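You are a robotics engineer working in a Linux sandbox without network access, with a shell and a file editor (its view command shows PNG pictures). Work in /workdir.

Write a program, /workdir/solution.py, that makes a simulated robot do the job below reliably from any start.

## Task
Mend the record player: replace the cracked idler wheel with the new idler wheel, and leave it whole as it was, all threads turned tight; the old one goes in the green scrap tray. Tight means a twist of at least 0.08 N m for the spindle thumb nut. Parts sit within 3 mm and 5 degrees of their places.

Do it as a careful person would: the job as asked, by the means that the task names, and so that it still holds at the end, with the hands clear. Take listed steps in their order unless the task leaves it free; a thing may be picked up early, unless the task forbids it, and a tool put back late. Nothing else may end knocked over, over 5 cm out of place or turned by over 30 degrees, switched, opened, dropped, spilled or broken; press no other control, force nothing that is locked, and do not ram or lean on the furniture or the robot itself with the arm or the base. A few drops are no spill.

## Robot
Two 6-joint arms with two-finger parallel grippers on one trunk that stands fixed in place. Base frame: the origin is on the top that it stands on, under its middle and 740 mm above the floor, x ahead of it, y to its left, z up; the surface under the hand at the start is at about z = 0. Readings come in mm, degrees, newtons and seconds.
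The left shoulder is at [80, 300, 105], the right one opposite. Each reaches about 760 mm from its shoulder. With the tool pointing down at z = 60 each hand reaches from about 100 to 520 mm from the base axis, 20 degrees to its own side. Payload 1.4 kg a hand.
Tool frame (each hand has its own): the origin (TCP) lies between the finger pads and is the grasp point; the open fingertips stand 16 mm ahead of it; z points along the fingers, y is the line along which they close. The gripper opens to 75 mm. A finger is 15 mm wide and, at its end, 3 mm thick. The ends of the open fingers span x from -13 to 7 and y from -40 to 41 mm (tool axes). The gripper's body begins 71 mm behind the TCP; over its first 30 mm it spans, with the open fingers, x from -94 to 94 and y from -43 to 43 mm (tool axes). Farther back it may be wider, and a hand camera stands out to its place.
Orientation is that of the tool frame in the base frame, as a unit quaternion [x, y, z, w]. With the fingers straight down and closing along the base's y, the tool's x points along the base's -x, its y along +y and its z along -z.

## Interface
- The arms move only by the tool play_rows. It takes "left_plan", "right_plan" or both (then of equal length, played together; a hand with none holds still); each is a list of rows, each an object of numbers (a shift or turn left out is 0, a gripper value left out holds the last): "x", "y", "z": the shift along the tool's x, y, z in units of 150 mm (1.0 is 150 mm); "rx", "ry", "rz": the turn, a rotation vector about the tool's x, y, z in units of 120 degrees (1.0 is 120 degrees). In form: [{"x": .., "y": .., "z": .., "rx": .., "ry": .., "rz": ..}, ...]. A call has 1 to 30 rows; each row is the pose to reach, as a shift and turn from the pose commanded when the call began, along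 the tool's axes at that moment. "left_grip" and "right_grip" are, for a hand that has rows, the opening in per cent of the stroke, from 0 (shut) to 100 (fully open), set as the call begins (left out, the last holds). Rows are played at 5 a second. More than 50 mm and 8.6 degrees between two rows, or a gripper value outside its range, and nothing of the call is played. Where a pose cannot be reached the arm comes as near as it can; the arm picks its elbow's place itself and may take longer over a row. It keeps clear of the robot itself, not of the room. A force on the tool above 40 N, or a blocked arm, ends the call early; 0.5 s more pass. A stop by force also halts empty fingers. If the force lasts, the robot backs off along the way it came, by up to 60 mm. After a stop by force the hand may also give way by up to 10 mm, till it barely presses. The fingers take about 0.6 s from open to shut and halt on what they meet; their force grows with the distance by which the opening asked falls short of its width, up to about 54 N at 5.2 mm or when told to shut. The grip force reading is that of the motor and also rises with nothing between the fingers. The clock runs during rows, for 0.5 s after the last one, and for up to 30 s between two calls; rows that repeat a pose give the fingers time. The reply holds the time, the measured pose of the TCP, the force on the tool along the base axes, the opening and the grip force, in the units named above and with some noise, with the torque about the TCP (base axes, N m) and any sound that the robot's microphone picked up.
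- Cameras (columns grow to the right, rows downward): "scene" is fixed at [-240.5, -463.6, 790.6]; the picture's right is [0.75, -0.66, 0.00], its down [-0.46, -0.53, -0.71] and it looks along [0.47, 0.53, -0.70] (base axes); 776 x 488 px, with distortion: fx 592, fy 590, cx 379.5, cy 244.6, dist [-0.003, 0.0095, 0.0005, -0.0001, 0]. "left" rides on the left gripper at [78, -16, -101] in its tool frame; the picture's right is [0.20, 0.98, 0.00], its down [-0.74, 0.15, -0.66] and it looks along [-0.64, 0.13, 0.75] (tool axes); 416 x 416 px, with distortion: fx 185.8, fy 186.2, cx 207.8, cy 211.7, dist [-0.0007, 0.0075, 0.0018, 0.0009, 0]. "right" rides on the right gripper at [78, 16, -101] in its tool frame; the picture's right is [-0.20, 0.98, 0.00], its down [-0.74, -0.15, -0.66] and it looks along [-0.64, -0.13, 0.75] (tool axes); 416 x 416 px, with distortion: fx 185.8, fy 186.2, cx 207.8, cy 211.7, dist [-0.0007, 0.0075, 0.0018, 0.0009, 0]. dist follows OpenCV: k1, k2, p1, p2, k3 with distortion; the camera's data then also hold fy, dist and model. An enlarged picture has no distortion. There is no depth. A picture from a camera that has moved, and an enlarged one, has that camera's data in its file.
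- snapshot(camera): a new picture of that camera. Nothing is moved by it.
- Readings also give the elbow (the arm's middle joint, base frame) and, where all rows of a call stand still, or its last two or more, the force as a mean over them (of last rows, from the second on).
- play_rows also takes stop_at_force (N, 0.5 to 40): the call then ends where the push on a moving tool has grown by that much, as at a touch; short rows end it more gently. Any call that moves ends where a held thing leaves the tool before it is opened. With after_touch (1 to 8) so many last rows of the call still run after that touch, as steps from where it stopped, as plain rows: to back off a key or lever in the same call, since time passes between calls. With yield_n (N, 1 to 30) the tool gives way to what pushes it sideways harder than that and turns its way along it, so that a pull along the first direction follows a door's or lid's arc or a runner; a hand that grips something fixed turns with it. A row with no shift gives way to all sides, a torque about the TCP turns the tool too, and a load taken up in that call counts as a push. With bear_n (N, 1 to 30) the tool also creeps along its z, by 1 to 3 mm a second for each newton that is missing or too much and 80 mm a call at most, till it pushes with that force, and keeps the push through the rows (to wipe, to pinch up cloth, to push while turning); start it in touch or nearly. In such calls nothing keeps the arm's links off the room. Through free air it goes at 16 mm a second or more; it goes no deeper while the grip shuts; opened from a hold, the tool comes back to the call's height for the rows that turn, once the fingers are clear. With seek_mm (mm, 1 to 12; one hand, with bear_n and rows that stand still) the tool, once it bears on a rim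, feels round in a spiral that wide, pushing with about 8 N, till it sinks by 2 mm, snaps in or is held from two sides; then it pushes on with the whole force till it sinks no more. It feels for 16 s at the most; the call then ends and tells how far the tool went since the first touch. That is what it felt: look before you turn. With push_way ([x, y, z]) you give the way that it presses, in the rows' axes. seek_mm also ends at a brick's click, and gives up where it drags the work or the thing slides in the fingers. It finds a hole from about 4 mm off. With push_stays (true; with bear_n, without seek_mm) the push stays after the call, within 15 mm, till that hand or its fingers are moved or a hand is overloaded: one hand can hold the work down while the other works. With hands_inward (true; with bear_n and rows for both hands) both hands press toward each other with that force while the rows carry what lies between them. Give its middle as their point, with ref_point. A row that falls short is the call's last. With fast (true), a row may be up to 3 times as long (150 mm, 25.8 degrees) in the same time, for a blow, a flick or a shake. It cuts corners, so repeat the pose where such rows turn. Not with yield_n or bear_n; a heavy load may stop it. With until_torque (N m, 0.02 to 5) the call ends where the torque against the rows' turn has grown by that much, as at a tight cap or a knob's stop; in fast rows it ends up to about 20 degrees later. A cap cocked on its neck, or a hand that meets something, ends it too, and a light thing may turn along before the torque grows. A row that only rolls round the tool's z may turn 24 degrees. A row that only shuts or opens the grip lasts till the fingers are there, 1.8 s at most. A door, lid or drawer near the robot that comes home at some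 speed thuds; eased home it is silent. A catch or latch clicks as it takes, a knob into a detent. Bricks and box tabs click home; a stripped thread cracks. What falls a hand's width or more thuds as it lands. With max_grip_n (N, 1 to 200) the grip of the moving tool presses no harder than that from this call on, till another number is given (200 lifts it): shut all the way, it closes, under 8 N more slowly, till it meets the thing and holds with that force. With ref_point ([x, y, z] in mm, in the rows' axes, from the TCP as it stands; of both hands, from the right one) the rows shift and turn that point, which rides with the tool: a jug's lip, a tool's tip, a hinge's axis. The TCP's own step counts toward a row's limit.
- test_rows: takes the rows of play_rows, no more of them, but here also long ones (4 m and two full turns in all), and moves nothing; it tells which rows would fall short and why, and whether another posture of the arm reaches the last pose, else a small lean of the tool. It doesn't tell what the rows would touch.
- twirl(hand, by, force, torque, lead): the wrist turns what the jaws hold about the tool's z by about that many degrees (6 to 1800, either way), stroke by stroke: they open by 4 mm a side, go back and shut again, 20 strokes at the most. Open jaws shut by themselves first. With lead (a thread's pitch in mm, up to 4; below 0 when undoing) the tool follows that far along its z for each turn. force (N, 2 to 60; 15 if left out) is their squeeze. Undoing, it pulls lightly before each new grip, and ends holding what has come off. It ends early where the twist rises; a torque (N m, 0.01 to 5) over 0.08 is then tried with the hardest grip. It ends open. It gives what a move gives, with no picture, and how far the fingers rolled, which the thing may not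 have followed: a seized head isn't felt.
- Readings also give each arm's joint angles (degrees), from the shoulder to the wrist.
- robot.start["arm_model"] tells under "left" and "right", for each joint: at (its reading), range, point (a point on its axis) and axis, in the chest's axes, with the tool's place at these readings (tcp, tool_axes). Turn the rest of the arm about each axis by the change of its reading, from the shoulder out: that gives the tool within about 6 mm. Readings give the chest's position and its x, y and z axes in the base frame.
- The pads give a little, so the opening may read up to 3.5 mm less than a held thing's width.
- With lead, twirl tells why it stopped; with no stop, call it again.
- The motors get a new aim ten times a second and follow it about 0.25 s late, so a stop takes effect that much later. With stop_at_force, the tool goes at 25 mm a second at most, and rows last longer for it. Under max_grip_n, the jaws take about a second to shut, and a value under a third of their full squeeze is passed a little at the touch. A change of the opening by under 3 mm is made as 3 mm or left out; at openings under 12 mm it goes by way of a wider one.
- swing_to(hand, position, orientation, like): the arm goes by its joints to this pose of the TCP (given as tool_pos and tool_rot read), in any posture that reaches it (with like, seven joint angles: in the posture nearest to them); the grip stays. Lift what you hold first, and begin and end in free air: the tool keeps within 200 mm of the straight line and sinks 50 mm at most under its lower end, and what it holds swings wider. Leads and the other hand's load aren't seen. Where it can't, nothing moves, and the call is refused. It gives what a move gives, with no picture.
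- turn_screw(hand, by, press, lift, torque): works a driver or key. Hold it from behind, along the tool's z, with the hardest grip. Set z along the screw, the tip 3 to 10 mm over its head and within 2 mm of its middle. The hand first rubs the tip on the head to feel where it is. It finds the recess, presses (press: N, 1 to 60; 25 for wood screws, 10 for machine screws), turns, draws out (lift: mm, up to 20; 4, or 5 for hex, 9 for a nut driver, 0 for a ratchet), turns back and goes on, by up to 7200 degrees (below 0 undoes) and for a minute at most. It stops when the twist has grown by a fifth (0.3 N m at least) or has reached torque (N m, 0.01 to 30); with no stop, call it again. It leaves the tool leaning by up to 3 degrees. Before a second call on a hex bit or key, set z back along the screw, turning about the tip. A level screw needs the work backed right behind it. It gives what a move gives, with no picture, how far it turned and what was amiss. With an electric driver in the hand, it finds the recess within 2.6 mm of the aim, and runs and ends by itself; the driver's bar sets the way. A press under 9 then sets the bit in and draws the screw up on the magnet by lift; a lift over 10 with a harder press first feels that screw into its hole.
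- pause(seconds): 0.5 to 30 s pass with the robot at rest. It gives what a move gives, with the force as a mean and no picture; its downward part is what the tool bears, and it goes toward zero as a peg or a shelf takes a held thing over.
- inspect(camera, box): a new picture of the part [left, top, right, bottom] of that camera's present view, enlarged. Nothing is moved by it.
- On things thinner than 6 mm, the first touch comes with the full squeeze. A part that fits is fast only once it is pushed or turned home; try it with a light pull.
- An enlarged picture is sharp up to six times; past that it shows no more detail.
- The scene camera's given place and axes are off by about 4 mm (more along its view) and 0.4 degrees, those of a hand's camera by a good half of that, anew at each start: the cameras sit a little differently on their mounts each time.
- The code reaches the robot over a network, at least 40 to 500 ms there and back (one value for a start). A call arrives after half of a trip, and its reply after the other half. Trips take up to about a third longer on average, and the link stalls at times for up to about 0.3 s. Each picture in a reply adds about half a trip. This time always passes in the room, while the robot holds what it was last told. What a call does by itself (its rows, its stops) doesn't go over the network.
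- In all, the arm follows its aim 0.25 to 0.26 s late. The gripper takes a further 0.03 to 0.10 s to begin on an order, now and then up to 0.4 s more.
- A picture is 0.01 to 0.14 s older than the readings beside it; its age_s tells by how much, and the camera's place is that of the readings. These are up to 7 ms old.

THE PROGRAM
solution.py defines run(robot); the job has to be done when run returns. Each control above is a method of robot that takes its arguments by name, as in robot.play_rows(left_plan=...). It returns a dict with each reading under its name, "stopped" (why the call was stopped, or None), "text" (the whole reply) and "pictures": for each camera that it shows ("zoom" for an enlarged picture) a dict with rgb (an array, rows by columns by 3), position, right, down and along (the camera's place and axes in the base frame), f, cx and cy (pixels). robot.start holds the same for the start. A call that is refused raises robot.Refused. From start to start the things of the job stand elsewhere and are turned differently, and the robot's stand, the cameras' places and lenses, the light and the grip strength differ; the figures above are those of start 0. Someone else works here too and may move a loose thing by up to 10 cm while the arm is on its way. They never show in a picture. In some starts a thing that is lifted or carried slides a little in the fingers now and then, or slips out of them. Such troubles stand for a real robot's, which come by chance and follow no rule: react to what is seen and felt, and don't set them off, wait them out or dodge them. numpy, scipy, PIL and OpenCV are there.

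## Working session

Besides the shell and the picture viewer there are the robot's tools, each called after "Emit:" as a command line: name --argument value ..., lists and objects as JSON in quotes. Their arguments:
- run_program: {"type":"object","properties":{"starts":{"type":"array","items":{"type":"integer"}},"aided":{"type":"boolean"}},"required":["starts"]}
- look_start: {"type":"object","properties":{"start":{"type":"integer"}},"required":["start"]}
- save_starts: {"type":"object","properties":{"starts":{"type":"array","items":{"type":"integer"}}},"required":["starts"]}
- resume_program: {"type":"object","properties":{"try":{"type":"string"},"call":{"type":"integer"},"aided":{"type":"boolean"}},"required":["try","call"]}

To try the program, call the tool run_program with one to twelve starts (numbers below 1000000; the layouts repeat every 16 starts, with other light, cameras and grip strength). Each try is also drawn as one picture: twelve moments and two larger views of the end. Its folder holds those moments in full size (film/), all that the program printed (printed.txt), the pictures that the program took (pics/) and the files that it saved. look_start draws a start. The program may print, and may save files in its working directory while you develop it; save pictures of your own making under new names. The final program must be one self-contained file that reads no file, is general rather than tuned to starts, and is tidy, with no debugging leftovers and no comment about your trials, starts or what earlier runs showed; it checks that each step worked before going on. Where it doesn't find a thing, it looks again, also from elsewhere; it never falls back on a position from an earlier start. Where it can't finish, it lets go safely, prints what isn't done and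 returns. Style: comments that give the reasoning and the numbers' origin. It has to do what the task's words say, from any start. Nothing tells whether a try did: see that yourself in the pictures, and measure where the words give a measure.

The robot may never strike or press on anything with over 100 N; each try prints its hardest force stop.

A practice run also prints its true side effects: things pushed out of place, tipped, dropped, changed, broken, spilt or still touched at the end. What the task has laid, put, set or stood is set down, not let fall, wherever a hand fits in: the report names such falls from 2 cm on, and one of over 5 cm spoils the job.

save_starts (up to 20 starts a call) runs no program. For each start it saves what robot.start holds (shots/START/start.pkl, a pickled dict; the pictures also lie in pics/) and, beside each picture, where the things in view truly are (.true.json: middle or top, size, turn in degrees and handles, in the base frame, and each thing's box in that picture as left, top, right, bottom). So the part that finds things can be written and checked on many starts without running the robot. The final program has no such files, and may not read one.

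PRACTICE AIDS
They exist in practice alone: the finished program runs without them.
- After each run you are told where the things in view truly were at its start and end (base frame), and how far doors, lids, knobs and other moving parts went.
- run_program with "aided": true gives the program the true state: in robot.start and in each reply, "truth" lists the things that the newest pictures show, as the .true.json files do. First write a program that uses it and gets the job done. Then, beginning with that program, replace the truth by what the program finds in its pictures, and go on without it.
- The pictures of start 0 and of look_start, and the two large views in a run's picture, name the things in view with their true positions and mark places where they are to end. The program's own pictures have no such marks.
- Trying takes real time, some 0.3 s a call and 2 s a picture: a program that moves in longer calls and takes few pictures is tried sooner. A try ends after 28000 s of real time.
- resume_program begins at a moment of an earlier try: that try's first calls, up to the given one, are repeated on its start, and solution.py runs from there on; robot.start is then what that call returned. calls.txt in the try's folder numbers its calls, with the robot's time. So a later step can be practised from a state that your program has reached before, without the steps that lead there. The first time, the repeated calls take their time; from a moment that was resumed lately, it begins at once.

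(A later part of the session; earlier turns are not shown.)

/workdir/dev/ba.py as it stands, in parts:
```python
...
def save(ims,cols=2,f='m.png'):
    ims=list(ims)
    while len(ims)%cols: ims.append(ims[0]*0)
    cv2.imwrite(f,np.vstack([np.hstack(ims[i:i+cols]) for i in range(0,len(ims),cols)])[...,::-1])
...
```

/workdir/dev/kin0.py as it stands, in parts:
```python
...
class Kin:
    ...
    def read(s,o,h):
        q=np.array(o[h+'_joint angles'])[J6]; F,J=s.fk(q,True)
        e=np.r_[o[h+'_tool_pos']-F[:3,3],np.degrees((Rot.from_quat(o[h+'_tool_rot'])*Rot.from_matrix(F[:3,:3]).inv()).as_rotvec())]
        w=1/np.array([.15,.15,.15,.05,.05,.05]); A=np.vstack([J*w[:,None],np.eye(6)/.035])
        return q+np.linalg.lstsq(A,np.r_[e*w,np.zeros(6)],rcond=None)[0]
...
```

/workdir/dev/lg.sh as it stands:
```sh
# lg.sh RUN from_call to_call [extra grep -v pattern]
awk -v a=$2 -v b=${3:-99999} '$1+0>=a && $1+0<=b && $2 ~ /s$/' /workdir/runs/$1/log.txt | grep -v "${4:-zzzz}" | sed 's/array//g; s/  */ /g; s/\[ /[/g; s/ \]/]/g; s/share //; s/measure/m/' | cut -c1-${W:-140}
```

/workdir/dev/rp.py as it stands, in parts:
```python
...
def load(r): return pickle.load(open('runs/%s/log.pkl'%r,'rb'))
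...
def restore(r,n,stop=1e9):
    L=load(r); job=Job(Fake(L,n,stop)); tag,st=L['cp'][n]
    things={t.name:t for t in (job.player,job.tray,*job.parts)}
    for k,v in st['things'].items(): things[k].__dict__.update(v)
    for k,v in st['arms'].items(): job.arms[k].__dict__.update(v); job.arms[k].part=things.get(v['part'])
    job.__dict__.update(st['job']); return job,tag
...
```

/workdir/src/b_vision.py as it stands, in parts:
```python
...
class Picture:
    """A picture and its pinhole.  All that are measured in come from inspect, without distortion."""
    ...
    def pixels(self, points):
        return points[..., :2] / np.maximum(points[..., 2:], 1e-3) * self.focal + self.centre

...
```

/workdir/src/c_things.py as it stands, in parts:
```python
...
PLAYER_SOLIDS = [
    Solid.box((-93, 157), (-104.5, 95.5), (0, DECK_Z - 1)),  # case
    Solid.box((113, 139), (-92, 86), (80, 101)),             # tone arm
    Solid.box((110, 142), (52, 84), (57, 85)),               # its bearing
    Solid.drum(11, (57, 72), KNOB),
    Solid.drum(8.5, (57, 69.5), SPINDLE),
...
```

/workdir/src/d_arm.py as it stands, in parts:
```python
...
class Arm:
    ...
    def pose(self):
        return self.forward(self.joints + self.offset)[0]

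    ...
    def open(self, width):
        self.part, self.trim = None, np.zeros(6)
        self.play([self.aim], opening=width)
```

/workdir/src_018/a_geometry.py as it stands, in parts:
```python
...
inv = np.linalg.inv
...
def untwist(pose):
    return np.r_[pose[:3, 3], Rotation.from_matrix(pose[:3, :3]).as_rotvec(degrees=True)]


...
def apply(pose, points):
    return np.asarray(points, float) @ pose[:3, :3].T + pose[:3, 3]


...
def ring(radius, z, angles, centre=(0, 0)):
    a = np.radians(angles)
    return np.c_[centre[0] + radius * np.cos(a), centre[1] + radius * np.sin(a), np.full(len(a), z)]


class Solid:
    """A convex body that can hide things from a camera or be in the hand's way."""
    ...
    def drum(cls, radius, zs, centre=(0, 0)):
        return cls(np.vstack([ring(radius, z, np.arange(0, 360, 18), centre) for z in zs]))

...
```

View /workdir/runs/019_start7/film.png

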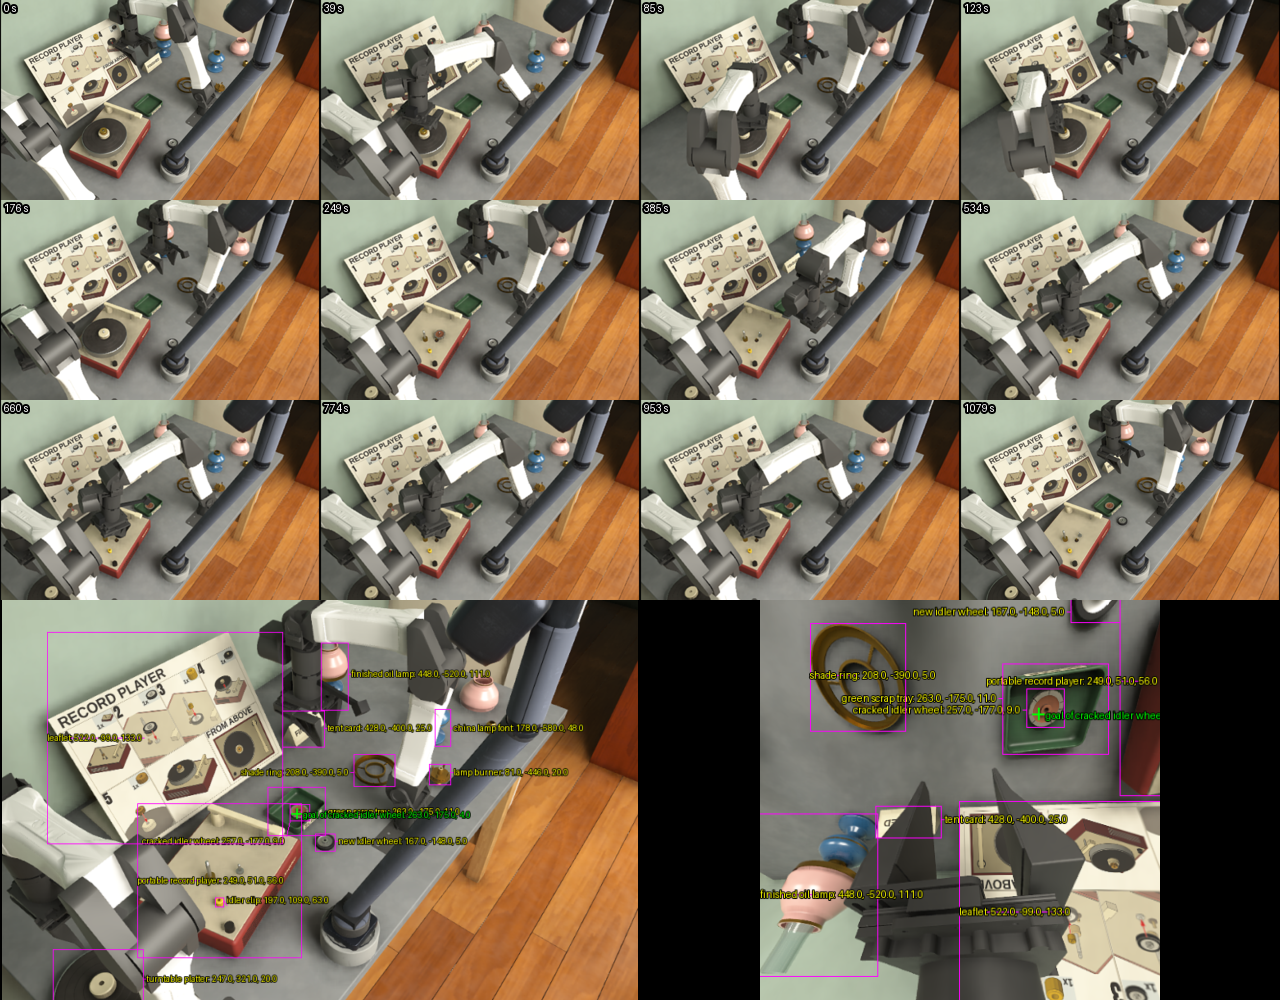

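```bash
cd /workdir && cat > dev/ct.py <<'E'
import sys,pickle,numpy as np
L=pickle.load(open('/workdir/runs/%s/log.pkl'%sys.argv[1],'rb'))['calls']; side=sys.argv[4] if len(sys.argv)>4 else 'left'
for i in range(int(sys.argv[2]),min(len(L),int(sys.argv[3])+1)):
    n,k,o=L[i]
    if n=='inspect': continue
    if n=='test_rows': print(i,'test',len(k.get(side+'_plan',[])),o['text'][:260]); continue
    print(i,n[:5],len(k.get(side+'_plan',[])),{a:(round(b,2) if isinstance(b,float) else b) for a,b in k.items() if 'plan' not in a and a not in('like','orientation','position')},o[side+'_tool_pos'],np.delete(o[side+'_joint angles'],2).tolist(),o[side+'_gripper_width'],o[side+'_wrist_force'],o['stopped'] or '')
E
python3 dev/ct.py 019_start7 207 312 right | cut -c1-200
```

```text
207 test 9 right hand would fall short: row 6 (row 6: the arm would meet the robot's body; short by 10.0 mm and 0.0 degrees; another posture of the arm reaches the last pose)
208 play_ 11 {'right_grip': 77.33} [61.1, -87.8, 48.2] [89.4, -10.3, 130.7, 51.1, 82.5, -28.2] 58.3 [0.3, -0.5, 1.7] 
210 play_ 3 {} [62.5, -86.0, 32.1] [89.5, -8.5, 133.0, 47.0, 83.0, -28.0] 58.3 [0.6, 0.4, 1.3] 
212 play_ 4 {} [62.3, -85.3, 31.1] [89.5, -8.4, 133.1, 46.6, 83.1, -28.0] 58.3 [1.5, -0.2, 2.5] 
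214 play_ 4 {} [62.3, -85.5, 31.0] [89.5, -8.4, 133.2, 46.6, 83.1, -28.0] 58.3 [0.8, 1.1, 1.5] 
216 play_ 4 {} [62.1, -86.1, 30.5] [89.6, -8.4, 133.3, 46.7, 83.2, -28.0] 58.3 [1.6, 0.5, 1.3] 
218 play_ 4 {} [62.3, -91.6, 29.1] [89.5, -8.1, 133.4, 47.6, 83.1, -28.0] 58.3 [0.9, -1.7, 0.7] 
220 play_ 1 {'max_grip_n': 40, 'right_grip': 0.0} [62.2, -91.8, 28.6] [89.6, -7.9, 133.4, 47.6, 83.1, -28.0] 0.0 [0.3, -0.7, 1.0] 
221 play_ 2 {} [62.2, -96.5, 35.1] [89.5, -7.9, 131.9, 50.8, 83.0, -28.0] 0.0 [-0.3, -1.6, -2.0] 
222 play_ 6 {} [62.5, -97.3, 79.9] [89.4, -9.5, 122.7, 62.9, 83.0, -28.1] 0.0 [0.3, -0.9, -1.8] 
223 test 8 every row is in reach
224 play_ 9 {'right_grip': 100.0} [63.3, -83.0, 160.6] [87.5, -1.4, 98.1, 84.1, 87.6, -0.8] 74.8 [0.0, -2.6, -3.0] 
227 test 9 right hand would fall short: row 6, 7, 8, 9 (row 6: the arm would meet the robot's body; short by 19.0 mm and 0.0 degrees; no clear posture reaches the last pose from here; it does with the
228 test 9 every row is in reach
229 play_ 9 {'right_grip': 77.33} [62.9, -95.1, 55.2] [86.3, -11.6, 130.1, 53.0, 91.2, 18.2] 57.7 [-0.6, -0.6, 2.1] 
231 play_ 4 {} [62.9, -90.0, 41.1] [85.7, -8.4, 131.0, 50.0, 90.3, 18.0] 57.7 [-0.6, 0.0, 1.3] 
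233 play_ 6 {} [63.1, -91.4, 28.2] [85.7, -7.4, 133.3, 46.9, 90.4, 18.0] 57.7 [-0.8, 0.7, 2.2] 
235 play_ 3 {} [62.1, -91.7, 28.0] [85.7, -7.3, 133.3, 46.9, 90.1, 18.0] 57.7 [-0.8, -0.3, 2.0] 
237 play_ 3 {} [62.8, -92.3, 27.2] [85.7, -7.1, 133.3, 47.0, 90.3, 18.0] 57.7 [-0.9, -1.5, 1.1] 
239 play_ 3 {} [63.0, -91.5, 28.1] [85.7, -7.4, 133.3, 46.9, 90.4, 18.0] 57.7 [-0.8, 2.2, 0.1] 
241 play_ 1 {'max_grip_n': 40, 'right_grip': 0.0} [63.7, -90.6, 28.6] [85.7, -7.6, 133.3, 46.8, 90.5, 18.0] 0.0 [-1.2, 3.0, -0.4] 
242 play_ 2 {} [62.6, -96.6, 33.7] [85.8, -7.6, 132.2, 49.8, 90.4, 18.0] 0.0 [0.8, -2.1, -2.6] 
243 play_ 6 {} [62.8, -97.6, 78.0] [85.8, -9.3, 123.3, 61.7, 90.4, 17.9] 0.0 [1.3, -0.1, -1.3] 
244 test 7 every row is in reach
245 play_ 7 {'right_grip': 100.0} [62.4, -82.9, 160.4] [87.6, -1.2, 98.0, 84.1, 87.6, 0.2] 75.1 [0.6, -3.9, -2.1] 
248 test 9 right hand would fall short: row 6, 7, 8, 9 (row 6: the arm would meet the robot's body; short by 14.0 mm and 0.0 degrees; no clear posture reaches the last pose from here; it does with the
249 test 9 right hand would fall short: row 6 (row 6: the arm would meet the robot's body; short by 4.0 mm and 0.0 degrees; another posture of the arm reaches the last pose)
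250 play_ 9 {'right_grip': 77.33} [60.8, -95.0, 54.9] [89.1, -11.8, 130.2, 52.9, 84.4, -18.5] 58.0 [-1.4, 0.2, 1.1] 
252 play_ 4 {} [61.4, -91.2, 40.6] [88.7, -8.6, 131.2, 50.0, 83.9, -19.0] 58.0 [-1.7, -0.4, 2.3] 
254 play_ 6 {} [62.3, -92.4, 37.3] [88.6, -7.8, 131.3, 49.9, 84.2, -19.1] 58.0 [-0.9, 0.0, 1.3] 
256 play_ 5 {} [63.2, -95.1, 38.3] [88.6, -7.7, 131.0, 51.0, 84.4, -19.2] 58.0 [-0.9, -1.2, 1.0] 
258 play_ 6 {} [62.3, -93.8, 38.6] [88.7, -7.6, 130.8, 50.9, 84.3, -19.3] 58.0 [-0.1, 1.1, 0.9] 
260 play_ 6 {} [61.5, -93.8, 38.5] [88.7, -7.5, 130.7, 51.0, 83.9, -19.3] 58.0 [0.4, 2.2, 1.9] 
262 play_ 1 {'max_grip_n': 40, 'right_grip': 0.0} [61.2, -94.0, 38.1] [88.6, -7.4, 130.8, 50.9, 83.6, -19.5] 0.0 [0.2, 0.8, 1.0] 
263 play_ 2 {} [60.9, -98.3, 57.2] [88.6, -7.4, 126.5, 57.7, 83.6, -19.5] 0.0 [-0.3, -2.9, -0.9] 
264 play_ 6 {} [61.0, -98.8, 114.7] [88.7, -7.4, 113.5, 72.8, 83.7, -19.6] 0.0 [-0.4, -1.3, -2.0] 
265 test 6 every row is in reach
266 play_ 6 {'right_grip': 100.0} [63.5, -83.2, 169.7] [87.5, 0.0, 94.7, 87.3, 87.7, -1.1] 74.8 [-0.9, -3.4, -3.2] 
269 test 10 right hand would fall short: row 1, 7, 8, 9, 10 (row 1: joint 4 at its end (1 is at the shoulder); short by 19.0 mm and 4.0 degrees; no clear posture reaches the last pose from here; it do
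270 test 10 right hand would fall short: row 1 (row 1: joint 4 at its end (1 is at the shoulder); short by 19.0 mm and 7.0 degrees; another posture of the arm reaches the last pose)
271 play_ 10 {'right_grip': 77.33} [63.9, -83.6, 170.0] [87.5, 0.0, 94.7, 87.4, 87.9, -0.6] 57.7 [-1.2, -3.2, -2.0] 
273 play_ 17 {} [63.9, -83.4, 170.0] [87.5, 0.1, 94.6, 87.5, 87.9, -0.5] 57.7 [-0.8, -3.5, -2.4] 
275 play_ 30 {} [64.0, -82.8, 170.4] [87.4, 0.3, 94.4, 87.5, 87.9, -0.5] 57.7 [-1.1, -3.3, -2.6] 
276 play_ 3 {} [63.6, -86.5, 157.8] [87.7, 0.2, 97.6, 85.6, 88.3, 0.1] 57.7 [0.5, 3.4, 1.8] 
278 play_ 30 {} [63.7, -82.9, 166.3] [87.8, 0.6, 95.1, 87.0, 88.5, 0.2] 57.7 [1.0, -3.6, -1.4] 
279 play_ 2 {} [63.8, -82.9, 164.2] [87.9, 0.6, 95.6, 86.6, 88.6, 0.2] 57.7 [0.9, 1.4, 1.6] 
281 play_ 30 {} [63.6, -82.5, 165.3] [87.9, 0.7, 95.3, 86.9, 88.6, 0.2] 57.7 [0.8, -3.6, -3.1] 
282 play_ 3 {} [61.6, -82.3, 157.9] [88.4, 0.9, 96.9, 85.4, 88.6, 0.3] 57.7 [1.1, 2.9, 2.1] 
284 play_ 30 {} [61.0, -80.3, 165.4] [88.7, 1.3, 94.7, 86.9, 88.6, 0.2] 57.7 [1.3, -3.7, -2.0] 
285 play_ 1 {} [60.8, -81.6, 165.3] [88.7, 1.3, 94.7, 87.2, 88.6, 0.2] 57.7 [0.7, -4.3, -2.7] 
287 play_ 1 {'max_grip_n': 40, 'right_grip': 0.0} [60.6, -81.2, 165.6] [88.8, 1.7, 94.4, 87.5, 88.7, 0.2] 0.0 [-1.1, -1.1, -1.7] 
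288 play_ 5 {} [60.1, -81.0, 166.0] [89.0, 1.7, 94.3, 87.5, 88.7, 0.2] 0.0 [1.0, -2.3, -1.5] 
289 play_ 2 {} [59.9, -78.8, 165.4] [89.0, 1.7, 94.3, 87.0, 88.8, 0.1] 0.0 [0.3, -2.6, -1.3] 
290 test 6 every row is in reach
291 play_ 3 {'right_grip': 100.0} [61.3, -89.7, 153.6] [88.1, -4.6, 102.4, 81.2, 87.8, -0.8] 74.8 [-0.4, 1.9, 1.9] 
294 test 8 right hand would fall short: row 5 (row 5: the arm would meet the robot's body; short by 14.0 mm and 0.0 degrees; another posture of the arm reaches the last pose)
295 play_ 10 {'right_grip': 77.33} [61.2, -92.0, 46.0] [86.8, -11.6, 132.3, 49.5, 91.2, 18.3] 57.7 [0.1, 0.5, 2.2] 
297 play_ 3 {} [60.0, -88.0, 31.8] [86.8, -8.8, 133.5, 46.2, 90.7, 18.2] 57.7 [-0.6, -0.1, 2.3] 
299 play_ 4 {} [59.0, -87.9, 20.5] [86.8, -7.6, 135.2, 43.4, 90.3, 18.0] 57.7 [-0.6, 0.2, 1.8] 
301 play_ 5 {} [58.6, -88.1, 21.2] [86.8, -7.5, 135.0, 43.8, 90.1, 18.0] 57.7 [-1.0, -0.5, 1.5] 
303 play_ 5 {} [58.9, -88.9, 20.3] [86.5, -7.5, 135.3, 43.5, 89.9, 17.7] 57.7 [-1.5, 0.5, 0.8] 
305 play_ 6 {} [60.9, -88.3, 20.2] [86.5, -7.5, 135.2, 43.5, 90.5, 17.9] 57.7 [0.0, -0.8, 1.8] 
307 play_ 1 {'max_grip_n': 40, 'right_grip': 0.0} [61.6, -88.1, 20.0] [86.5, -7.4, 135.3, 43.4, 90.7, 18.0] 37.7 [-0.3, -0.2, 3.1] 
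309 play_ 5 {} [53.9, -89.4, 36.6] [88.3, -7.8, 131.5, 49.0, 90.3, 17.7] 37.7 [0.3, -0.2, -3.4] 
310 test 11 every row is in reach
311 play_ 12 {} [194.1, 44.4, 106.4] [68.3, 23.1, 80.0, 68.2, 86.2, -10.6] 37.7 [-1.8, -3.8, -2.5] 
```

```bash
cd /workdir && W=190 sh dev/lg.sh 019_start2 183 420 'player\|measure' | head -60; cat runs/019_start2/printed.txt | tail; python3 dev/ct.py 019_start2 184 240 right | cut -c1-170
```

```text
183 293s === CHECKPOINT 6
184 293s scene new wheel [(([55., -88., 0.]), 0.99), (([60., 302., 0.]), 0.46), (([410., 210., 0.]), 0.43)]
185 293s turn 0.0 room 12.0
187 300s find new wheel [55. -87.5 0.] [(([68., -90., 0.]), 0.98), (([-8., 38., 0.]), 0.41), (([-23., 7., 0.]), 0.31)]
189 300s turn -20.0 room 11.7
191 306s SETBACK the new wheel is not where it was
195 311s turn 2.842170943040401e-14 room 12.0
197 314s find new wheel [67.47 -91.64 0.] [(([-14., -129., 0.]), 0.88), (([-44., 36., 0.]), 0.33), (([189., -33., 58.]), 0.31)]
202 314s turn -20.0 room 11.7
205 322s !! play_rows ['the right forearm leant on something, up to 11 N']
207 324s !! play_rows ["right hand out of reach, approached as far as the arm can: row 4 (row 4: the arm would meet the robot's body; short by 4.0 mm and 0.0 degrees)", 'the right forearm le
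208 324s reach [2.64 0.54 -10.58 -1.17 -0.39 -0.95]
209 326s !! play_rows ["right hand out of reach, approached as far as the arm can: row 3 (row 3: the arm would meet the robot's body; short by 3.0 mm and 1.0 degrees)", 'the right forearm le
210 326s reach [2.91 -0.33 -9.93 -1.46 -0.51 -1.18]
211 328s !! play_rows ["right hand out of reach, approached as far as the arm can: row 4 (row 4: the arm would meet the robot's body; short by 3.0 mm and 1.0 degrees)", 'the right forearm le
212 329s !! swing_to ['the right forearm leant on something, up to 13 N']
212 329s SETBACK the arm's own body is in its way
213 331s !! play_rows ['the right forearm leant on something, up to 8 N']
214 332s !! play_rows ['the right forearm leant on something, up to 10 N']
215 334s !! play_rows ['the right forearm leant on something, up to 10 N']
221 334s turn -30.0 room 11.5
222 339s !! play_rows ['the right forearm leant on something, up to 16 N']
223 339s find new wheel [-11.6 -125.8 0.] [(([-10., -127., 0.]), 0.98), (([-39., 33., 0.]), 0.29), (([-34., 11., 0.]), 0.27)]
228 339s turn -20.0 room 11.7
229 345s !! play_rows ['the right forearm leant on something, up to 10 N']
231 347s !! play_rows ['the right forearm leant on something, up to 7 N']
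233 349s !! play_rows ["right hand out of reach, approached as far as the arm can: row 3 (row 3: the arm would meet the robot's body; short by 4.0 mm and 0.0 degrees)", 'the right forearm le
234 349s reach [0.86 2.18 -10.36 -0.63 0.15 -0.05]
235 351s !! play_rows ["right hand out of reach, approached as far as the arm can: row 3 (row 3: the arm would meet the robot's body; short by 5.0 mm and 0.0 degrees)", 'the right forearm le
236 351s reach [0.81 2.04 -10.23 -0.69 0.16 -0.31]
237 353s !! play_rows ['the right forearm leant on something, up to 14 N']
238 353s reach [0.97 3.79 -6.2 -0.06 0. -0.55]
239 355s !! play_rows ['the right forearm leant on something, up to 9 N']
240 355s reach [0.04 4.71 -4.65 0.21 0.05 -0.42]
241 358s !! play_rows ['the right forearm leant on something, up to 12 N']
241 358s shut new wheel 0.0
241 358s SETBACK the fingers did not close on the new wheel
242 359s !! play_rows ['the right forearm leant on something, up to 9 N']
249 361s turn -30.0 room 11.5
250 366s !! play_rows ['the right forearm leant on something, up to 23 N']
251 366s find new wheel [-12.13 -125.76 0.] [(([-9., -127., 0.]), 0.98), (([-35., 9., 0.]), 0.29), (([-39., 32., 0.]), 0.28)]
256 366s turn -20.0 room 11.7
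257 372s !! play_rows ['the right forearm leant on something, up to 12 N']
259 374s !! play_rows ['the right forearm leant on something, up to 8 N']
261 376s !! play_rows ['the right forearm leant on something, up to 11 N']
262 376s reach [-4.52 7.01 -4.24 1.08 0.54 -0.08]
263 378s !! play_rows ["right hand out of reach, approached as far as the arm can: row 2 (row 2: the arm would meet the robot's body; short by 7.0 mm and 1.0 degrees)", 'the right forearm le
264 378s reach [-4.69 7.71 -4.65 1.26 0.63 0.09]
265 380s !! play_rows ["right hand out of reach, approached as far as the arm can: row 1 (row 1: the arm would meet the robot's body; short by 13.0 mm and 1.0 degrees)", 'the right forearm l
266 380s reach [-4.76 7.88 -4.78 1.33 0.65 0.09]
267 381s !! play_rows ["right hand out of reach, approached as far as the arm can: row 1 (row 1: the arm would meet the robot's body; short by 13.0 mm and 1.0 degrees)", 'the right forearm l
268 381s reach [-4.8 8.04 -4.89 1.39 0.68 0.09]
269 384s !! play_rows ['the right forearm leant on something, up to 10 N']
269 384s shut new wheel 0.0
269 384s SETBACK the fingers did not close on the new wheel
270 386s !! play_rows ['the right forearm leant on something, up to 5 N']
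277 388s turn -30.0 room 11.5
278 392s !! play_rows ['the right forearm leant on something, up to 13 N']
279 392s find new wheel [-13.28 -126.29 0.] [(([-7., -122., 0.]), 0.99), (([-36., 10., 0.]), 0.3), (([-36., -6., 0.]), 0.26)]
282 392s turn -10.0 room 11.8
Stopped, since the new wheel is not to be found.  Not done: fit the new wheel; fit the idler clip; fit the platter; screw the thumb nut tight; take the hands clear.
The right hand is not clear yet: row 1 steps farther than a row can; nothing moved.
The right hand is not clear yet: row 1 steps farther than a row can; nothing moved.
The right hand is not clear yet: row 1 steps farther than a row can; nothing moved.
185 test 10 every row is in reach
186 play_ 19 {'right_grip': 100.0} [59.4, -99.0, 153.9] [89.8, -2.8, 101.4, 84.6, 89.0, -1.9] 74.9 [-0.1, -2.7, -2.5] 
189 test 9 every row is in reach
190 play_ 11 {'right_grip': 77.33} [73.2, -106.0, 47.7] [84.7, -11.0, 131.5, 53.5, 92.5, 16.4] 59.1 [-1.8, 0.5, 1.4] 
192 play_ 2 {} [72.6, -105.1, 47.8] [84.7, -11.1, 131.5, 53.3, 92.4, 16.4] 59.1 [-0.2, 0.5, -1.2] 
193 play_ 1 {'right_grip': 94.8} [72.9, -105.1, 47.8] [84.7, -11.0, 131.5, 53.3, 92.4, 16.3] 71.0 [-0.4, -1.1, -0.6] 
194 play_ 6 {} [72.9, -104.2, 83.6] [84.7, -13.1, 124.7, 61.6, 92.3, 16.2] 71.0 [-1.2, -0.5, -2.7] 
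195 test 8 every row is in reach
196 play_ 8 {'right_grip': 100.0} [73.1, -104.1, 152.1] [86.4, -4.7, 103.5, 83.5, 89.9, -1.4] 74.9 [-0.3, -3.0, -2.5] 
199 test 9 right hand would fall short: row 5, 6, 7, 8, 9 (row 5: the arm would meet the robot's body; short by 13.0 mm and 0.0 degrees; no clear posture reaches the last
200 test 9 right hand would fall short: row 6, 7, 8, 9 (row 6: the arm would meet the robot's body; short by 6.0 mm and 0.0 degrees; no clear posture reaches the last pos
201 test 9 right hand would fall short: row 5, 6, 7, 8, 9 (row 5: the arm would meet the robot's body; short by 12.0 mm and 0.0 degrees; no clear posture reaches the last
202 test 9 every row is in reach
203 play_ 10 {'right_grip': 77.33} [-3.2, -142.0, 44.8] [110.7, -17.6, 136.9, 53.8, 93.1, 16.7] 59.4 [1.2, 0.8, 2.1] 
205 play_ 3 {} [-1.9, -139.7, 35.6] [109.7, -15.6, 137.8, 51.7, 92.5, 15.4] 59.4 [-1.6, -3.1, 4.4] 
207 play_ 5 {} [-4.4, -136.1, 30.8] [109.7, -15.6, 138.9, 49.1, 92.0, 14.8] 59.4 [-1.7, -4.7, 4.2] 
209 play_ 4 {} [-4.5, -135.1, 29.9] [109.6, -15.6, 139.1, 48.7, 91.9, 14.5] 59.4 [-2.2, -5.9, 4.5] 
211 play_ 4 {} [-4.8, -134.7, 28.7] [109.6, -15.6, 139.4, 48.2, 91.9, 14.5] 59.4 [-3.3, -3.9, 3.5] 
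212 swing 0 {'hand': 'right'} [-5.4, -134.9, 29.3] [109.7, -15.8, 139.4, 48.3, 91.9, 14.6] 59.4 [0.5, -0.3, -0.4] 
213 play_ 2 {} [-5.3, -134.6, 28.9] [109.7, -15.7, 139.4, 48.2, 91.9, 14.6] 59.4 [-1.2, -3.7, 0.9] 
214 play_ 1 {'right_grip': 95.2} [-5.4, -134.6, 28.9] [109.6, -15.7, 139.4, 48.1, 91.8, 14.6] 71.3 [-1.2, -2.9, 3.0] 
215 play_ 6 {} [-4.3, -133.8, 65.2] [109.2, -18.7, 132.8, 57.1, 91.7, 14.4] 71.3 [-0.1, 0.1, -2.4] 
216 test 9 right hand would fall short: row 4, 5, 6, 7, 8, 9 (row 4: the arm would meet the robot's body; short by 1.0 mm and 3.0 degrees; no clear posture reaches the la
217 test 9 right hand would fall short: row 5, 6, 7, 8, 9 (row 5: the arm would meet the robot's body; short by 3.0 mm and 6.0 degrees; no clear posture reaches the last 
218 test 9 right hand would fall short: row 4, 5, 6, 7, 8, 9 (row 4: the arm would meet the robot's body; short by 1.0 mm and 5.0 degrees; no clear posture reaches the la
219 test 9 right hand would fall short: row 5, 6, 8 (row 5: the arm would meet the robot's body; short by 1.0 mm and 3.0 degrees; another posture of the arm reaches the l
220 test 9 right hand would fall short: row 4, 5, 6, 7, 8, 9 (row 4: the arm would meet the robot's body; short by 1.0 mm and 7.0 degrees; no clear posture reaches the la
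221 test 9 every row is in reach
222 play_ 8 {'right_grip': 100.0} [-3.4, -145.7, 163.8] [106.5, -12.1, 106.8, 87.0, 90.1, 22.9] 74.9 [-1.4, -7.1, -1.0] 
225 test 8 right hand would fall short: row 4, 5, 6, 7, 8 (row 4: the arm would meet the robot's body; short by 13.0 mm and 0.0 degrees; no clear posture reaches the last
226 test 8 right hand would fall short: row 5, 6, 7, 8 (row 5: the arm would meet the robot's body; short by 13.0 mm and 0.0 degrees; no clear posture reaches the last po
227 test 8 right hand would fall short: row 4, 5, 6, 7, 8 (row 4: the arm would meet the robot's body; short by 10.0 mm and 0.0 degrees; no clear posture reaches the last
228 test 8 every row is in reach
229 play_ 9 {'right_grip': 77.33} [-1.6, -143.5, 45.1] [110.2, -18.1, 137.2, 54.1, 93.1, 16.7] 59.7 [0.6, -0.7, 1.3] 
231 play_ 3 {} [-1.9, -140.0, 33.3] [109.6, -15.4, 138.3, 51.1, 92.6, 16.3] 59.7 [-0.9, -1.1, 2.8] 
233 play_ 4 {} [-3.0, -138.0, 30.7] [109.6, -15.4, 138.8, 49.8, 92.5, 16.4] 59.7 [-0.9, -3.1, 4.3] 
235 play_ 4 {} [-2.9, -137.8, 30.6] [109.6, -15.4, 138.8, 49.7, 92.5, 16.2] 59.7 [-0.3, -3.8, 4.7] 
237 play_ 4 {} [-3.2, -139.7, 26.8] [109.5, -14.9, 139.4, 49.1, 92.1, 15.9] 59.7 [-0.7, -3.3, 4.1] 
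239 play_ 3 {} [-2.4, -140.3, 25.4] [109.3, -14.7, 139.7, 49.0, 92.0, 15.8] 59.7 [-2.4, -2.7, 3.3] 
```

View /workdir/runs/019_start2/film.png

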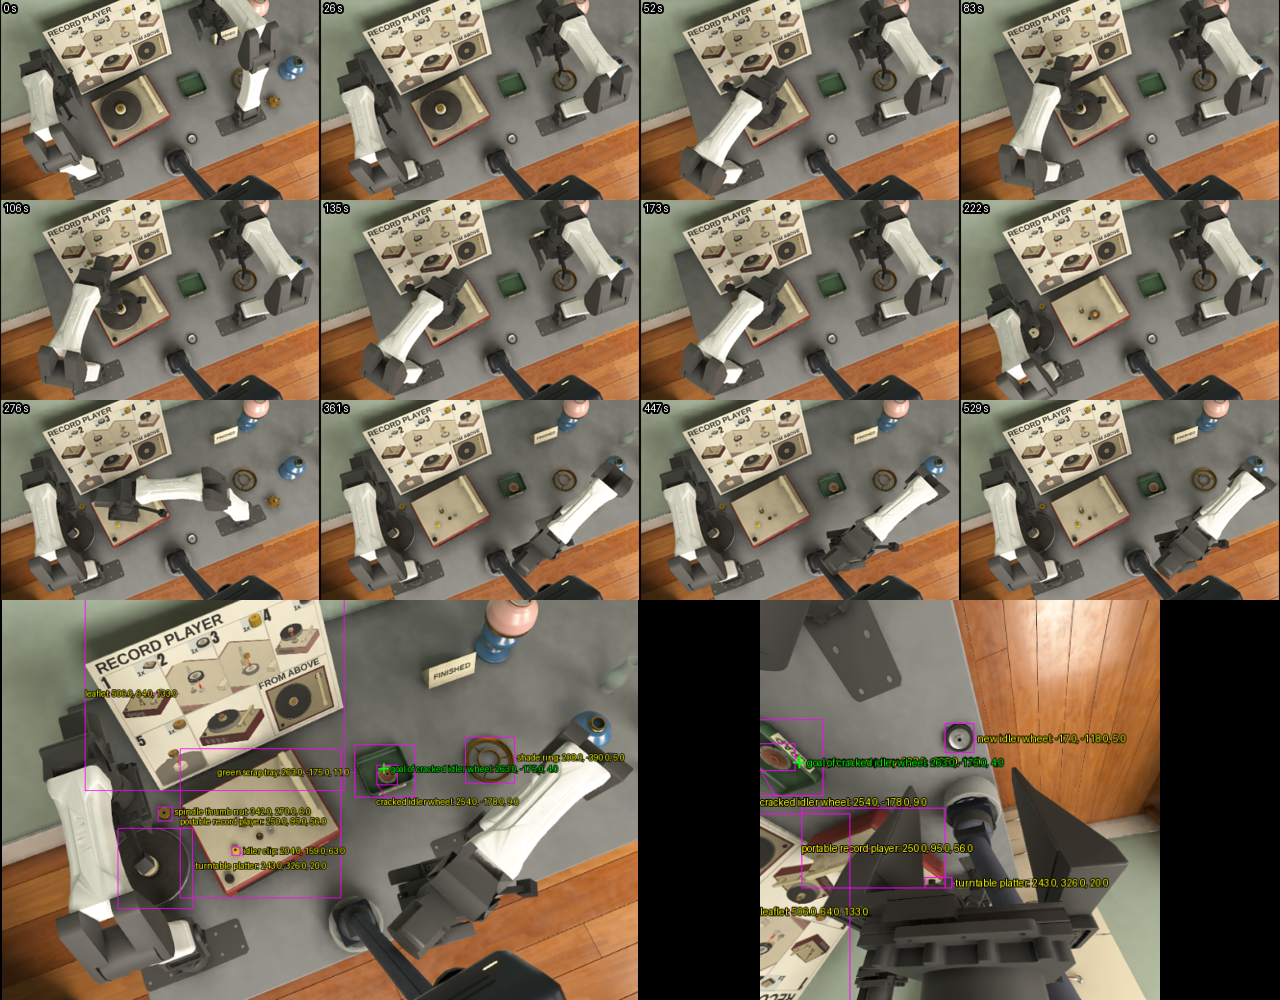

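```bash
cd /workdir && for r in 0 1 3 5 6 9; do echo == $r; grep '!!\|SETBACK' runs/019_start$r/log.txt | cut -c1-150 | sed 's/^[0-9]* [0-9]*s //' | sed 's/[0-9.]\+/N/g' | sort | uniq -c | sort -rn | head -8; done; W=170 sh dev/lg.sh 019_start6 291 420 'player\|measure' | head -20; grep -n -B12 -A3 SETBACK runs/019_start1/log.txt | grep -v player | cut -c1-170 | head -30
```

```text
== 0
      4 !! play_rows ['stopped in row N (left hand): the torque grew by the amount asked; the commanded pose is now the measured one']
      3 !! play_rows ['stopped in row N (left hand): the held thing left the tool; the commanded pose is now the measured one']
      1 !! play_rows ['heard: snap']
      1 !! play_rows ['heard: pop']
== 1
      2 !! play_rows ['stopped in row N (left hand): the torque grew by the amount asked; the commanded pose is now the measured one']
      1 SETBACK the fingers did not close on the idler clip
      1 !! play_rows ['heard: snap']
      1 !! play_rows ['heard: pop']
== 3
      5 !! play_rows ['stopped in row N (left hand): the held thing left the tool; the commanded pose is now the measured one']
      1 !! play_rows ['stopped in row N (left hand): the torque grew by the amount asked; the commanded pose is now the measured one']
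      1 !! play_rows ['heard: snap']
      1 !! play_rows ['heard: pop']
== 5
      2 !! play_rows ['stopped in row N (left hand): the torque grew by the amount asked; the commanded pose is now the measured one']
      1 SETBACK the platter slipped out of the fingers
      1 !! play_rows ['stopped in row N (left hand): the held thing left the tool; the commanded pose is now the measured one']
      1 !! play_rows ['heard: snap']
      1 !! play_rows ['heard: pop']
== 6
      1 SETBACK the thumb nut is not where it was
      1 !! play_rows ['heard: snap']
      1 !! play_rows ['heard: pop']
== 9
      2 !! play_rows ['stopped in row N (left hand): the torque grew by the amount asked; the commanded pose is now the measured one']
      1 !! play_rows ['heard: snap']
      1 !! play_rows ['heard: pop']
291 369s seated 1.0 
291 369s === CHECKPOINT 9
292 369s turn 0.0 room 12.0
294 373s find thumb nut [339.41 230.16 0.] [(([333., 230., 0.]), 1.0), (([498., 185., 0.]), 1.0), (([324., 173., 0.]), 0.8)]
296 373s turn 70.0 room 10.8
298 378s SETBACK the thumb nut is not where it was
302 383s turn 0.0 room 12.0
304 387s find thumb nut [336.86 232.97 0.] [(([373., 155., 0.]), 1.0), (([496., 179., 0.]), 0.99), (([328., 170., 0.]), 0.75)]
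192-252 306s   find idler clip [146.53  95.78  57.8 ] [(array([145.,  98.,  58.]), 1.0), (array([199.,  90.,  58.]), 0.97), (array([179.,  52.,  58.]), 0.76)]
193-253 306s   measure idler clip share 0.22 [-0.15 -0.85 -0.35 -0.03  0.02  0.  ]
194-254 306s   measure idler clip share 0.71 [ 0.61 -2.91  0.34  0.02  0.01  0.  ]
195-255 306s   turn -10.0 room 7.3
197-258 309s   measure idler clip share 0.61 [-1.01  0.4   0.    0.    0.   -0.  ]
199-261 311s   measure idler clip share 0.68 [-0.1  -0.91  0.    0.    0.    0.  ]
201-264 313s   measure idler clip share 0.77 [-0.02  0.17  0.    0.    0.   -0.  ]
202-264 313s reach [ 0.05  0.14 -0.63 -0.26 -0.1  -0.2 ]
203-265 315s shut idler clip 17.4
204:265 315s SETBACK the fingers did not close on the idler clip
205-269 318s   turn 0.0 room 12.0
206-271 321s   find idler clip [198.01  86.53  57.8 ] [(array([144.,  95.,  58.]), 1.0), (array([196.,  89.,  58.]), 0.83), (array([316., 219.,   0.]), 0.82)]
207-272 321s   measure idler clip share 0.81 [ 2.35  2.1   4.79  0.3   0.15 -0.  ]
```

```bash
cd /workdir && ls shots | head -30; ls shots/2 shots/2/pics; python3 - <<'E'
from PIL import Image
ims=[Image.open('/workdir/shots/%d/pics/000_scene.png'%s) for s in (2,6)]
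w,h=ims[0].size
m=Image.new('RGB',(2*w,h))
for i,im in enumerate(ims): m.paste(im,(i*w,0))
m.save('/workdir/m.png')
E
```

```text
0
1
11
12
13
14
15
2
3
4
5
6
7
8
9
shots/2:
pics
start.pkl

shots/2/pics:
000_left.json
000_left.png
000_left.true.json
000_right.json
000_right.png
000_right.true.json
000_scene.json
000_scene.png
000_scene.true.json
```

```bash
cd /workdir && python3 dev/fo.py 4 019_start1:252r,253,254,272 && cp m.png m1.png; python3 - <<'E'
from PIL import Image
ims=[Image.open('/workdir/shots/%d/pics/000_scene.png'%s) for s in (2,6)]
w,h=ims[0].size
m=Image.new('RGB',(2*w,h))
for i,im in enumerate(ims): m.paste(im,(i*w,0))
m.save('/workdir/m.png')
E
```

```text
(no output)
```

View /workdir/m1.png

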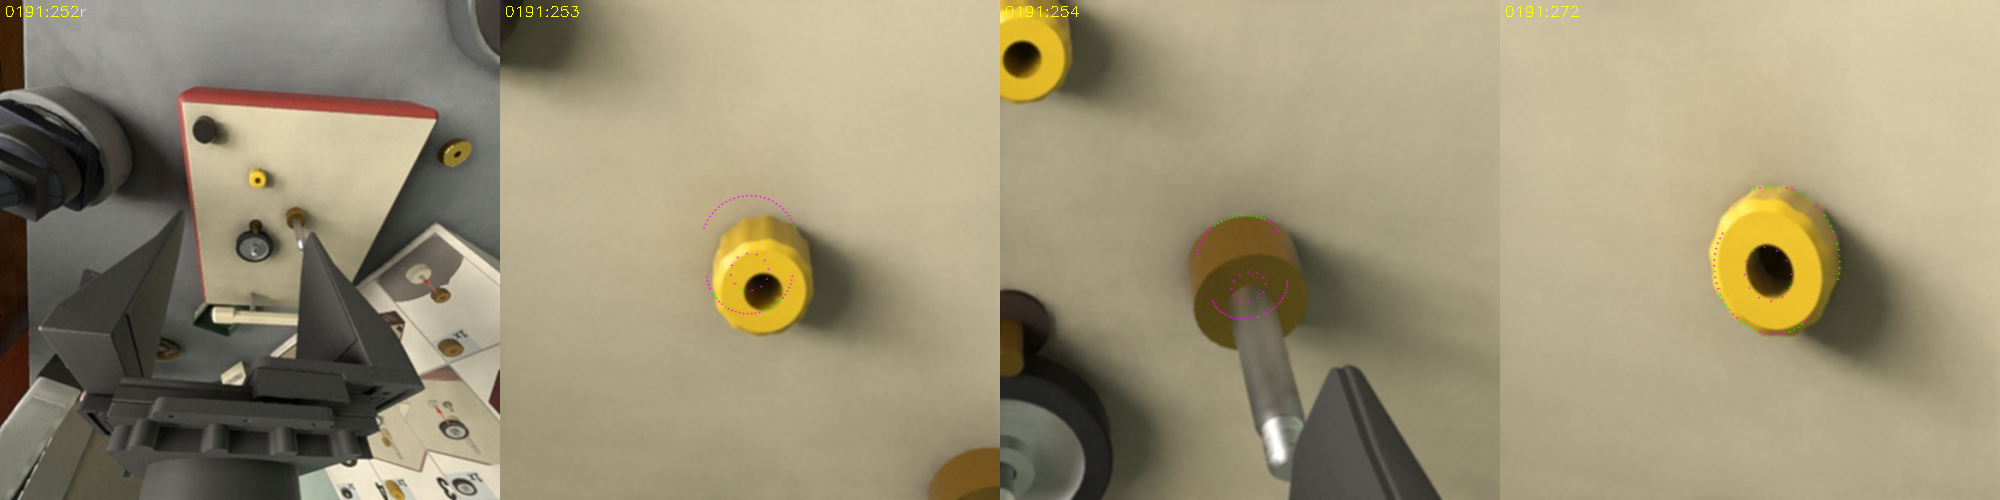

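View /workdir/m.png

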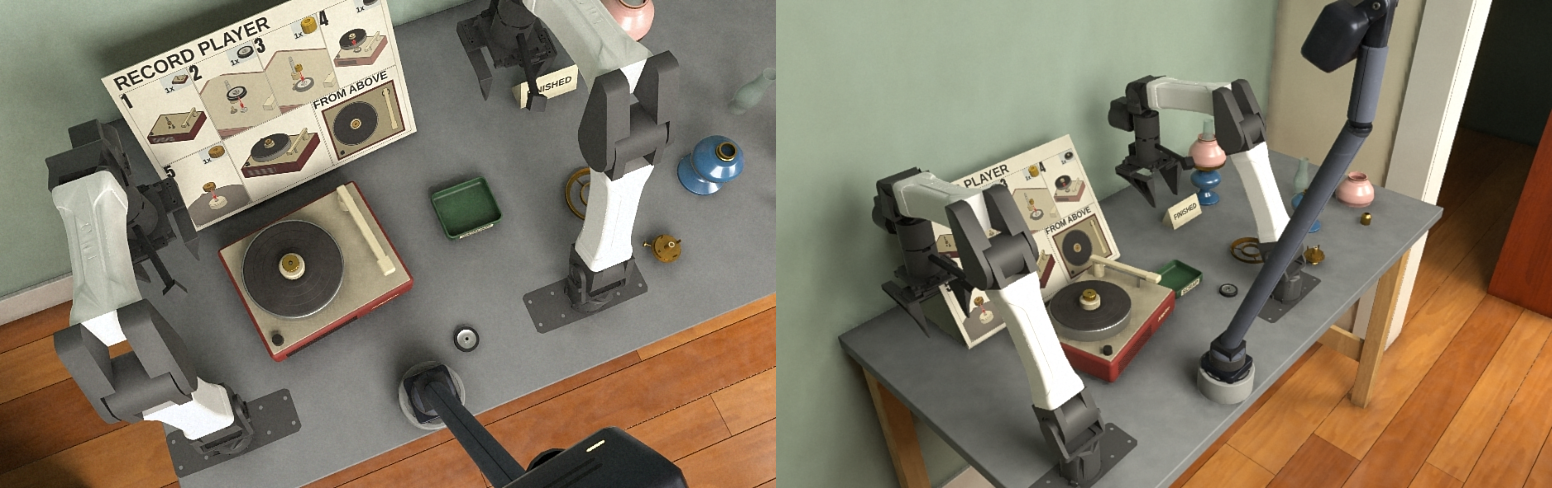

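```bash
cd /workdir && python3 - <<'E'
from PIL import Image
im=Image.open('/workdir/runs/019_start6/film.png').crop((0,600,1280,1000)); im.save('/workdir/m1.png')
E
python3 dev/fo.py 3 019_start6:294r,303r,305; grep -n '^30[3-9]' runs/019_start6/log.txt | cut -c1-200; python3 - <<'E'
exec(open('/workdir/dev/rp.py').read())
job,tag=restore('019_start6',291)
print(untwist(job.player.pose), apply(job.player.pose,PLAYER_SOLIDS[0].corners)[::2])
for t in load('019_start6')['calls'][0][2]['truth']: print(t['name'],t.get('centre'),t.get('size'),t.get('turn'))
for a in job.arms.values(): print(a.surveyed)
E
```

```text
250:304 387s   find thumb nut [336.86 232.97   0.  ] [(array([373., 155.,   0.]), 1.0), (array([496., 179.,   0.]), 0.99), (array([328., 170.,   0.]), 0.75)]
251:305 387s   measure thumb nut share 0.93 [ 3.54  3.2  -1.31  0.21  0.33  0.  ]
[254.19  73.3    0.     0.     0.   -77.12] [[ 131.59  140.66    0.  ]
 [ 326.55  185.25    0.  ]
 [ 187.32 -103.04    0.  ]
 [ 382.28  -58.46    0.  ]]
portable record player [270.0, 41.0, 56.0] [250.0, 200.0, 112.0] None
new idler wheel [157.0, -227.0, 5.0] [40.0, 40.0, 10.0] None
turntable platter [267.0, 73.0, 82.0] [157.0, 157.0, 40.0] None
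spindle thumb nut [267.0, 73.0, 108.0] [25.0, 25.0, 11.0] None
scrap None [94.0, 79.0] None
tent card [428.0, -400.0, 25.0] [110.0, 44.0, 50.0] None
green scrap tray [263.0, -175.0, 11.0] [100.0, 85.0, 22.0] None
finished oil lamp [448.0, -520.0, 111.0] [100.0, 100.0, 222.0] None
shade ring [208.0, -390.0, 5.0] [101.0, 101.0, 9.0] None
leaflet [517.0, 42.0, 133.0] [420.0, 193.0, 265.0] None
china lamp font [178.0, -580.0, 48.0] [82.0, 82.0, 96.0] None
lamp burner [81.0, -446.0, 20.0] [58.0, 48.0, 40.0] None
[ 1.22  1.39 -0.95  3.03  1.79 -2.28]
[ 0.95  0.83 -0.71  3.34  1.67  0.26]Traceback (most recent call last):
  File "/workdir/dev/fo.py", line 22, in <module>
    p=pic(L,int(c.rstrip('r'))) ;
  File "/workdir/dev/fo.py", line 5, in pic
    def pic(L,n): return Picture(L['calls'][n][2]['pictures']['zoom'])
                                 ~~~~~~~~~~~~~~~~~~~~~~~~~~~~^^^^^^^^
KeyError: 'zoom'
```

View /workdir/m.png

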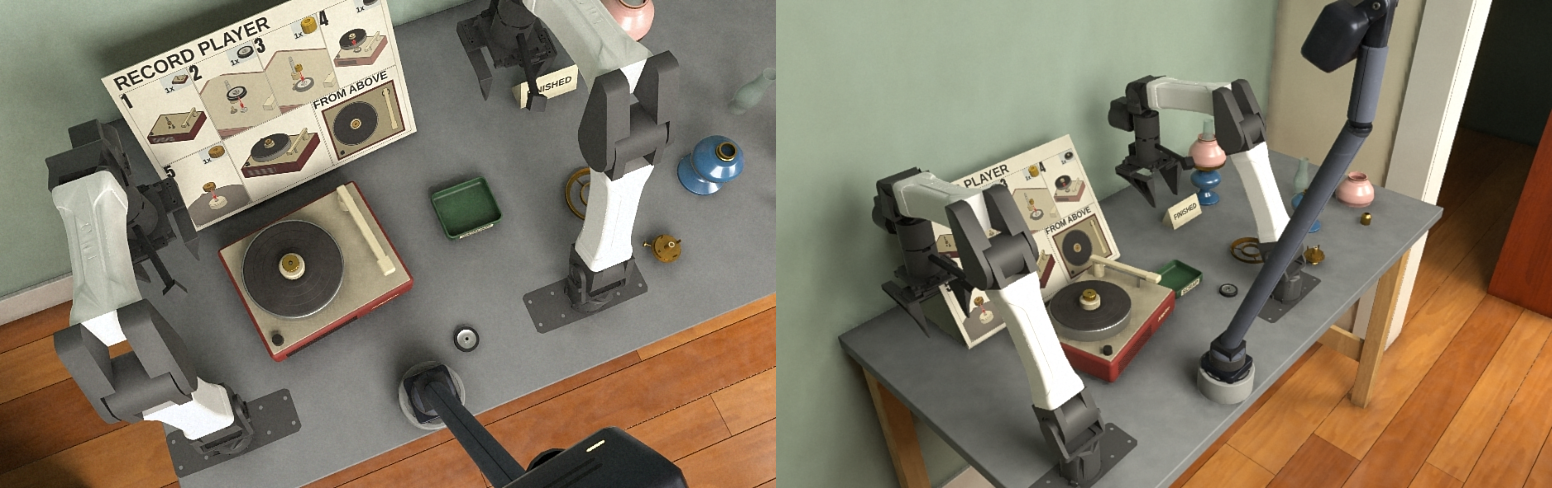

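```bash
cd /workdir && cat > dev/t20.py <<'E'
exec(open('/workdir/dev/rp.py').read())
from PIL import Image
def pic(s):
    st=pickle.load(open('shots/%d/start.pkl'%s,'rb')); return Picture(st['pictures']['scene']),st
p,st=pic(6)
def on_plane(p,px,y=0):
    d=p.pose[:3,:3]@np.r_[(np.array(px)-p.centre)/p.focal,1]; o=p.pose[:3,3]; return o+d*(y-o[1])/d[1]
for px in ((456,345),(584,128),(452,360),(450,390)): print(px,on_plane(p,px))
TR=[Solid.drum(47,(0,50),(-20,0)),Solid.drum(38,(50,135),(-20,0)),Solid(np.vstack([ring(24,120,np.arange(0,360,30),(-22,0)),ring(24,500,np.arange(0,360,30),(-160,0))]))]
out=[]
for s in (6,2,7,9):
    p,st=pic(s); im=cv2.resize(st['pictures']['scene']['rgb'],None,fx=3,fy=3,interpolation=cv2.INTER_CUBIC)
    def dr(pts,c):
        for q in p.pixels(apply(inv(p.pose),pts)): cv2.circle(im,tuple(((q+.5)*3).astype(int).tolist()),2,c,-1)
    for t in TR: dr(t.corners,(255,0,0))
    c=((p.pixels(apply(inv(p.pose),np.array([-20,0,170])))+.5)*3).astype(int)
    im=np.pad(im,((400,400),(400,400),(0,0))); out.append(im[c[1]+400-330:c[1]+400+330,c[0]+400-250:c[0]+400+250])
Image.fromarray(np.hstack(out)).save('m.png')
E
python3 dev/t20.py
```

```text
(456, 345) [-1.06  0.   95.29]
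(584, 128) [-160.59    0.    547.58]
(452, 360) [ 4.65  0.   56.34]
(450, 390) [  3.7    0.   -17.83]
```

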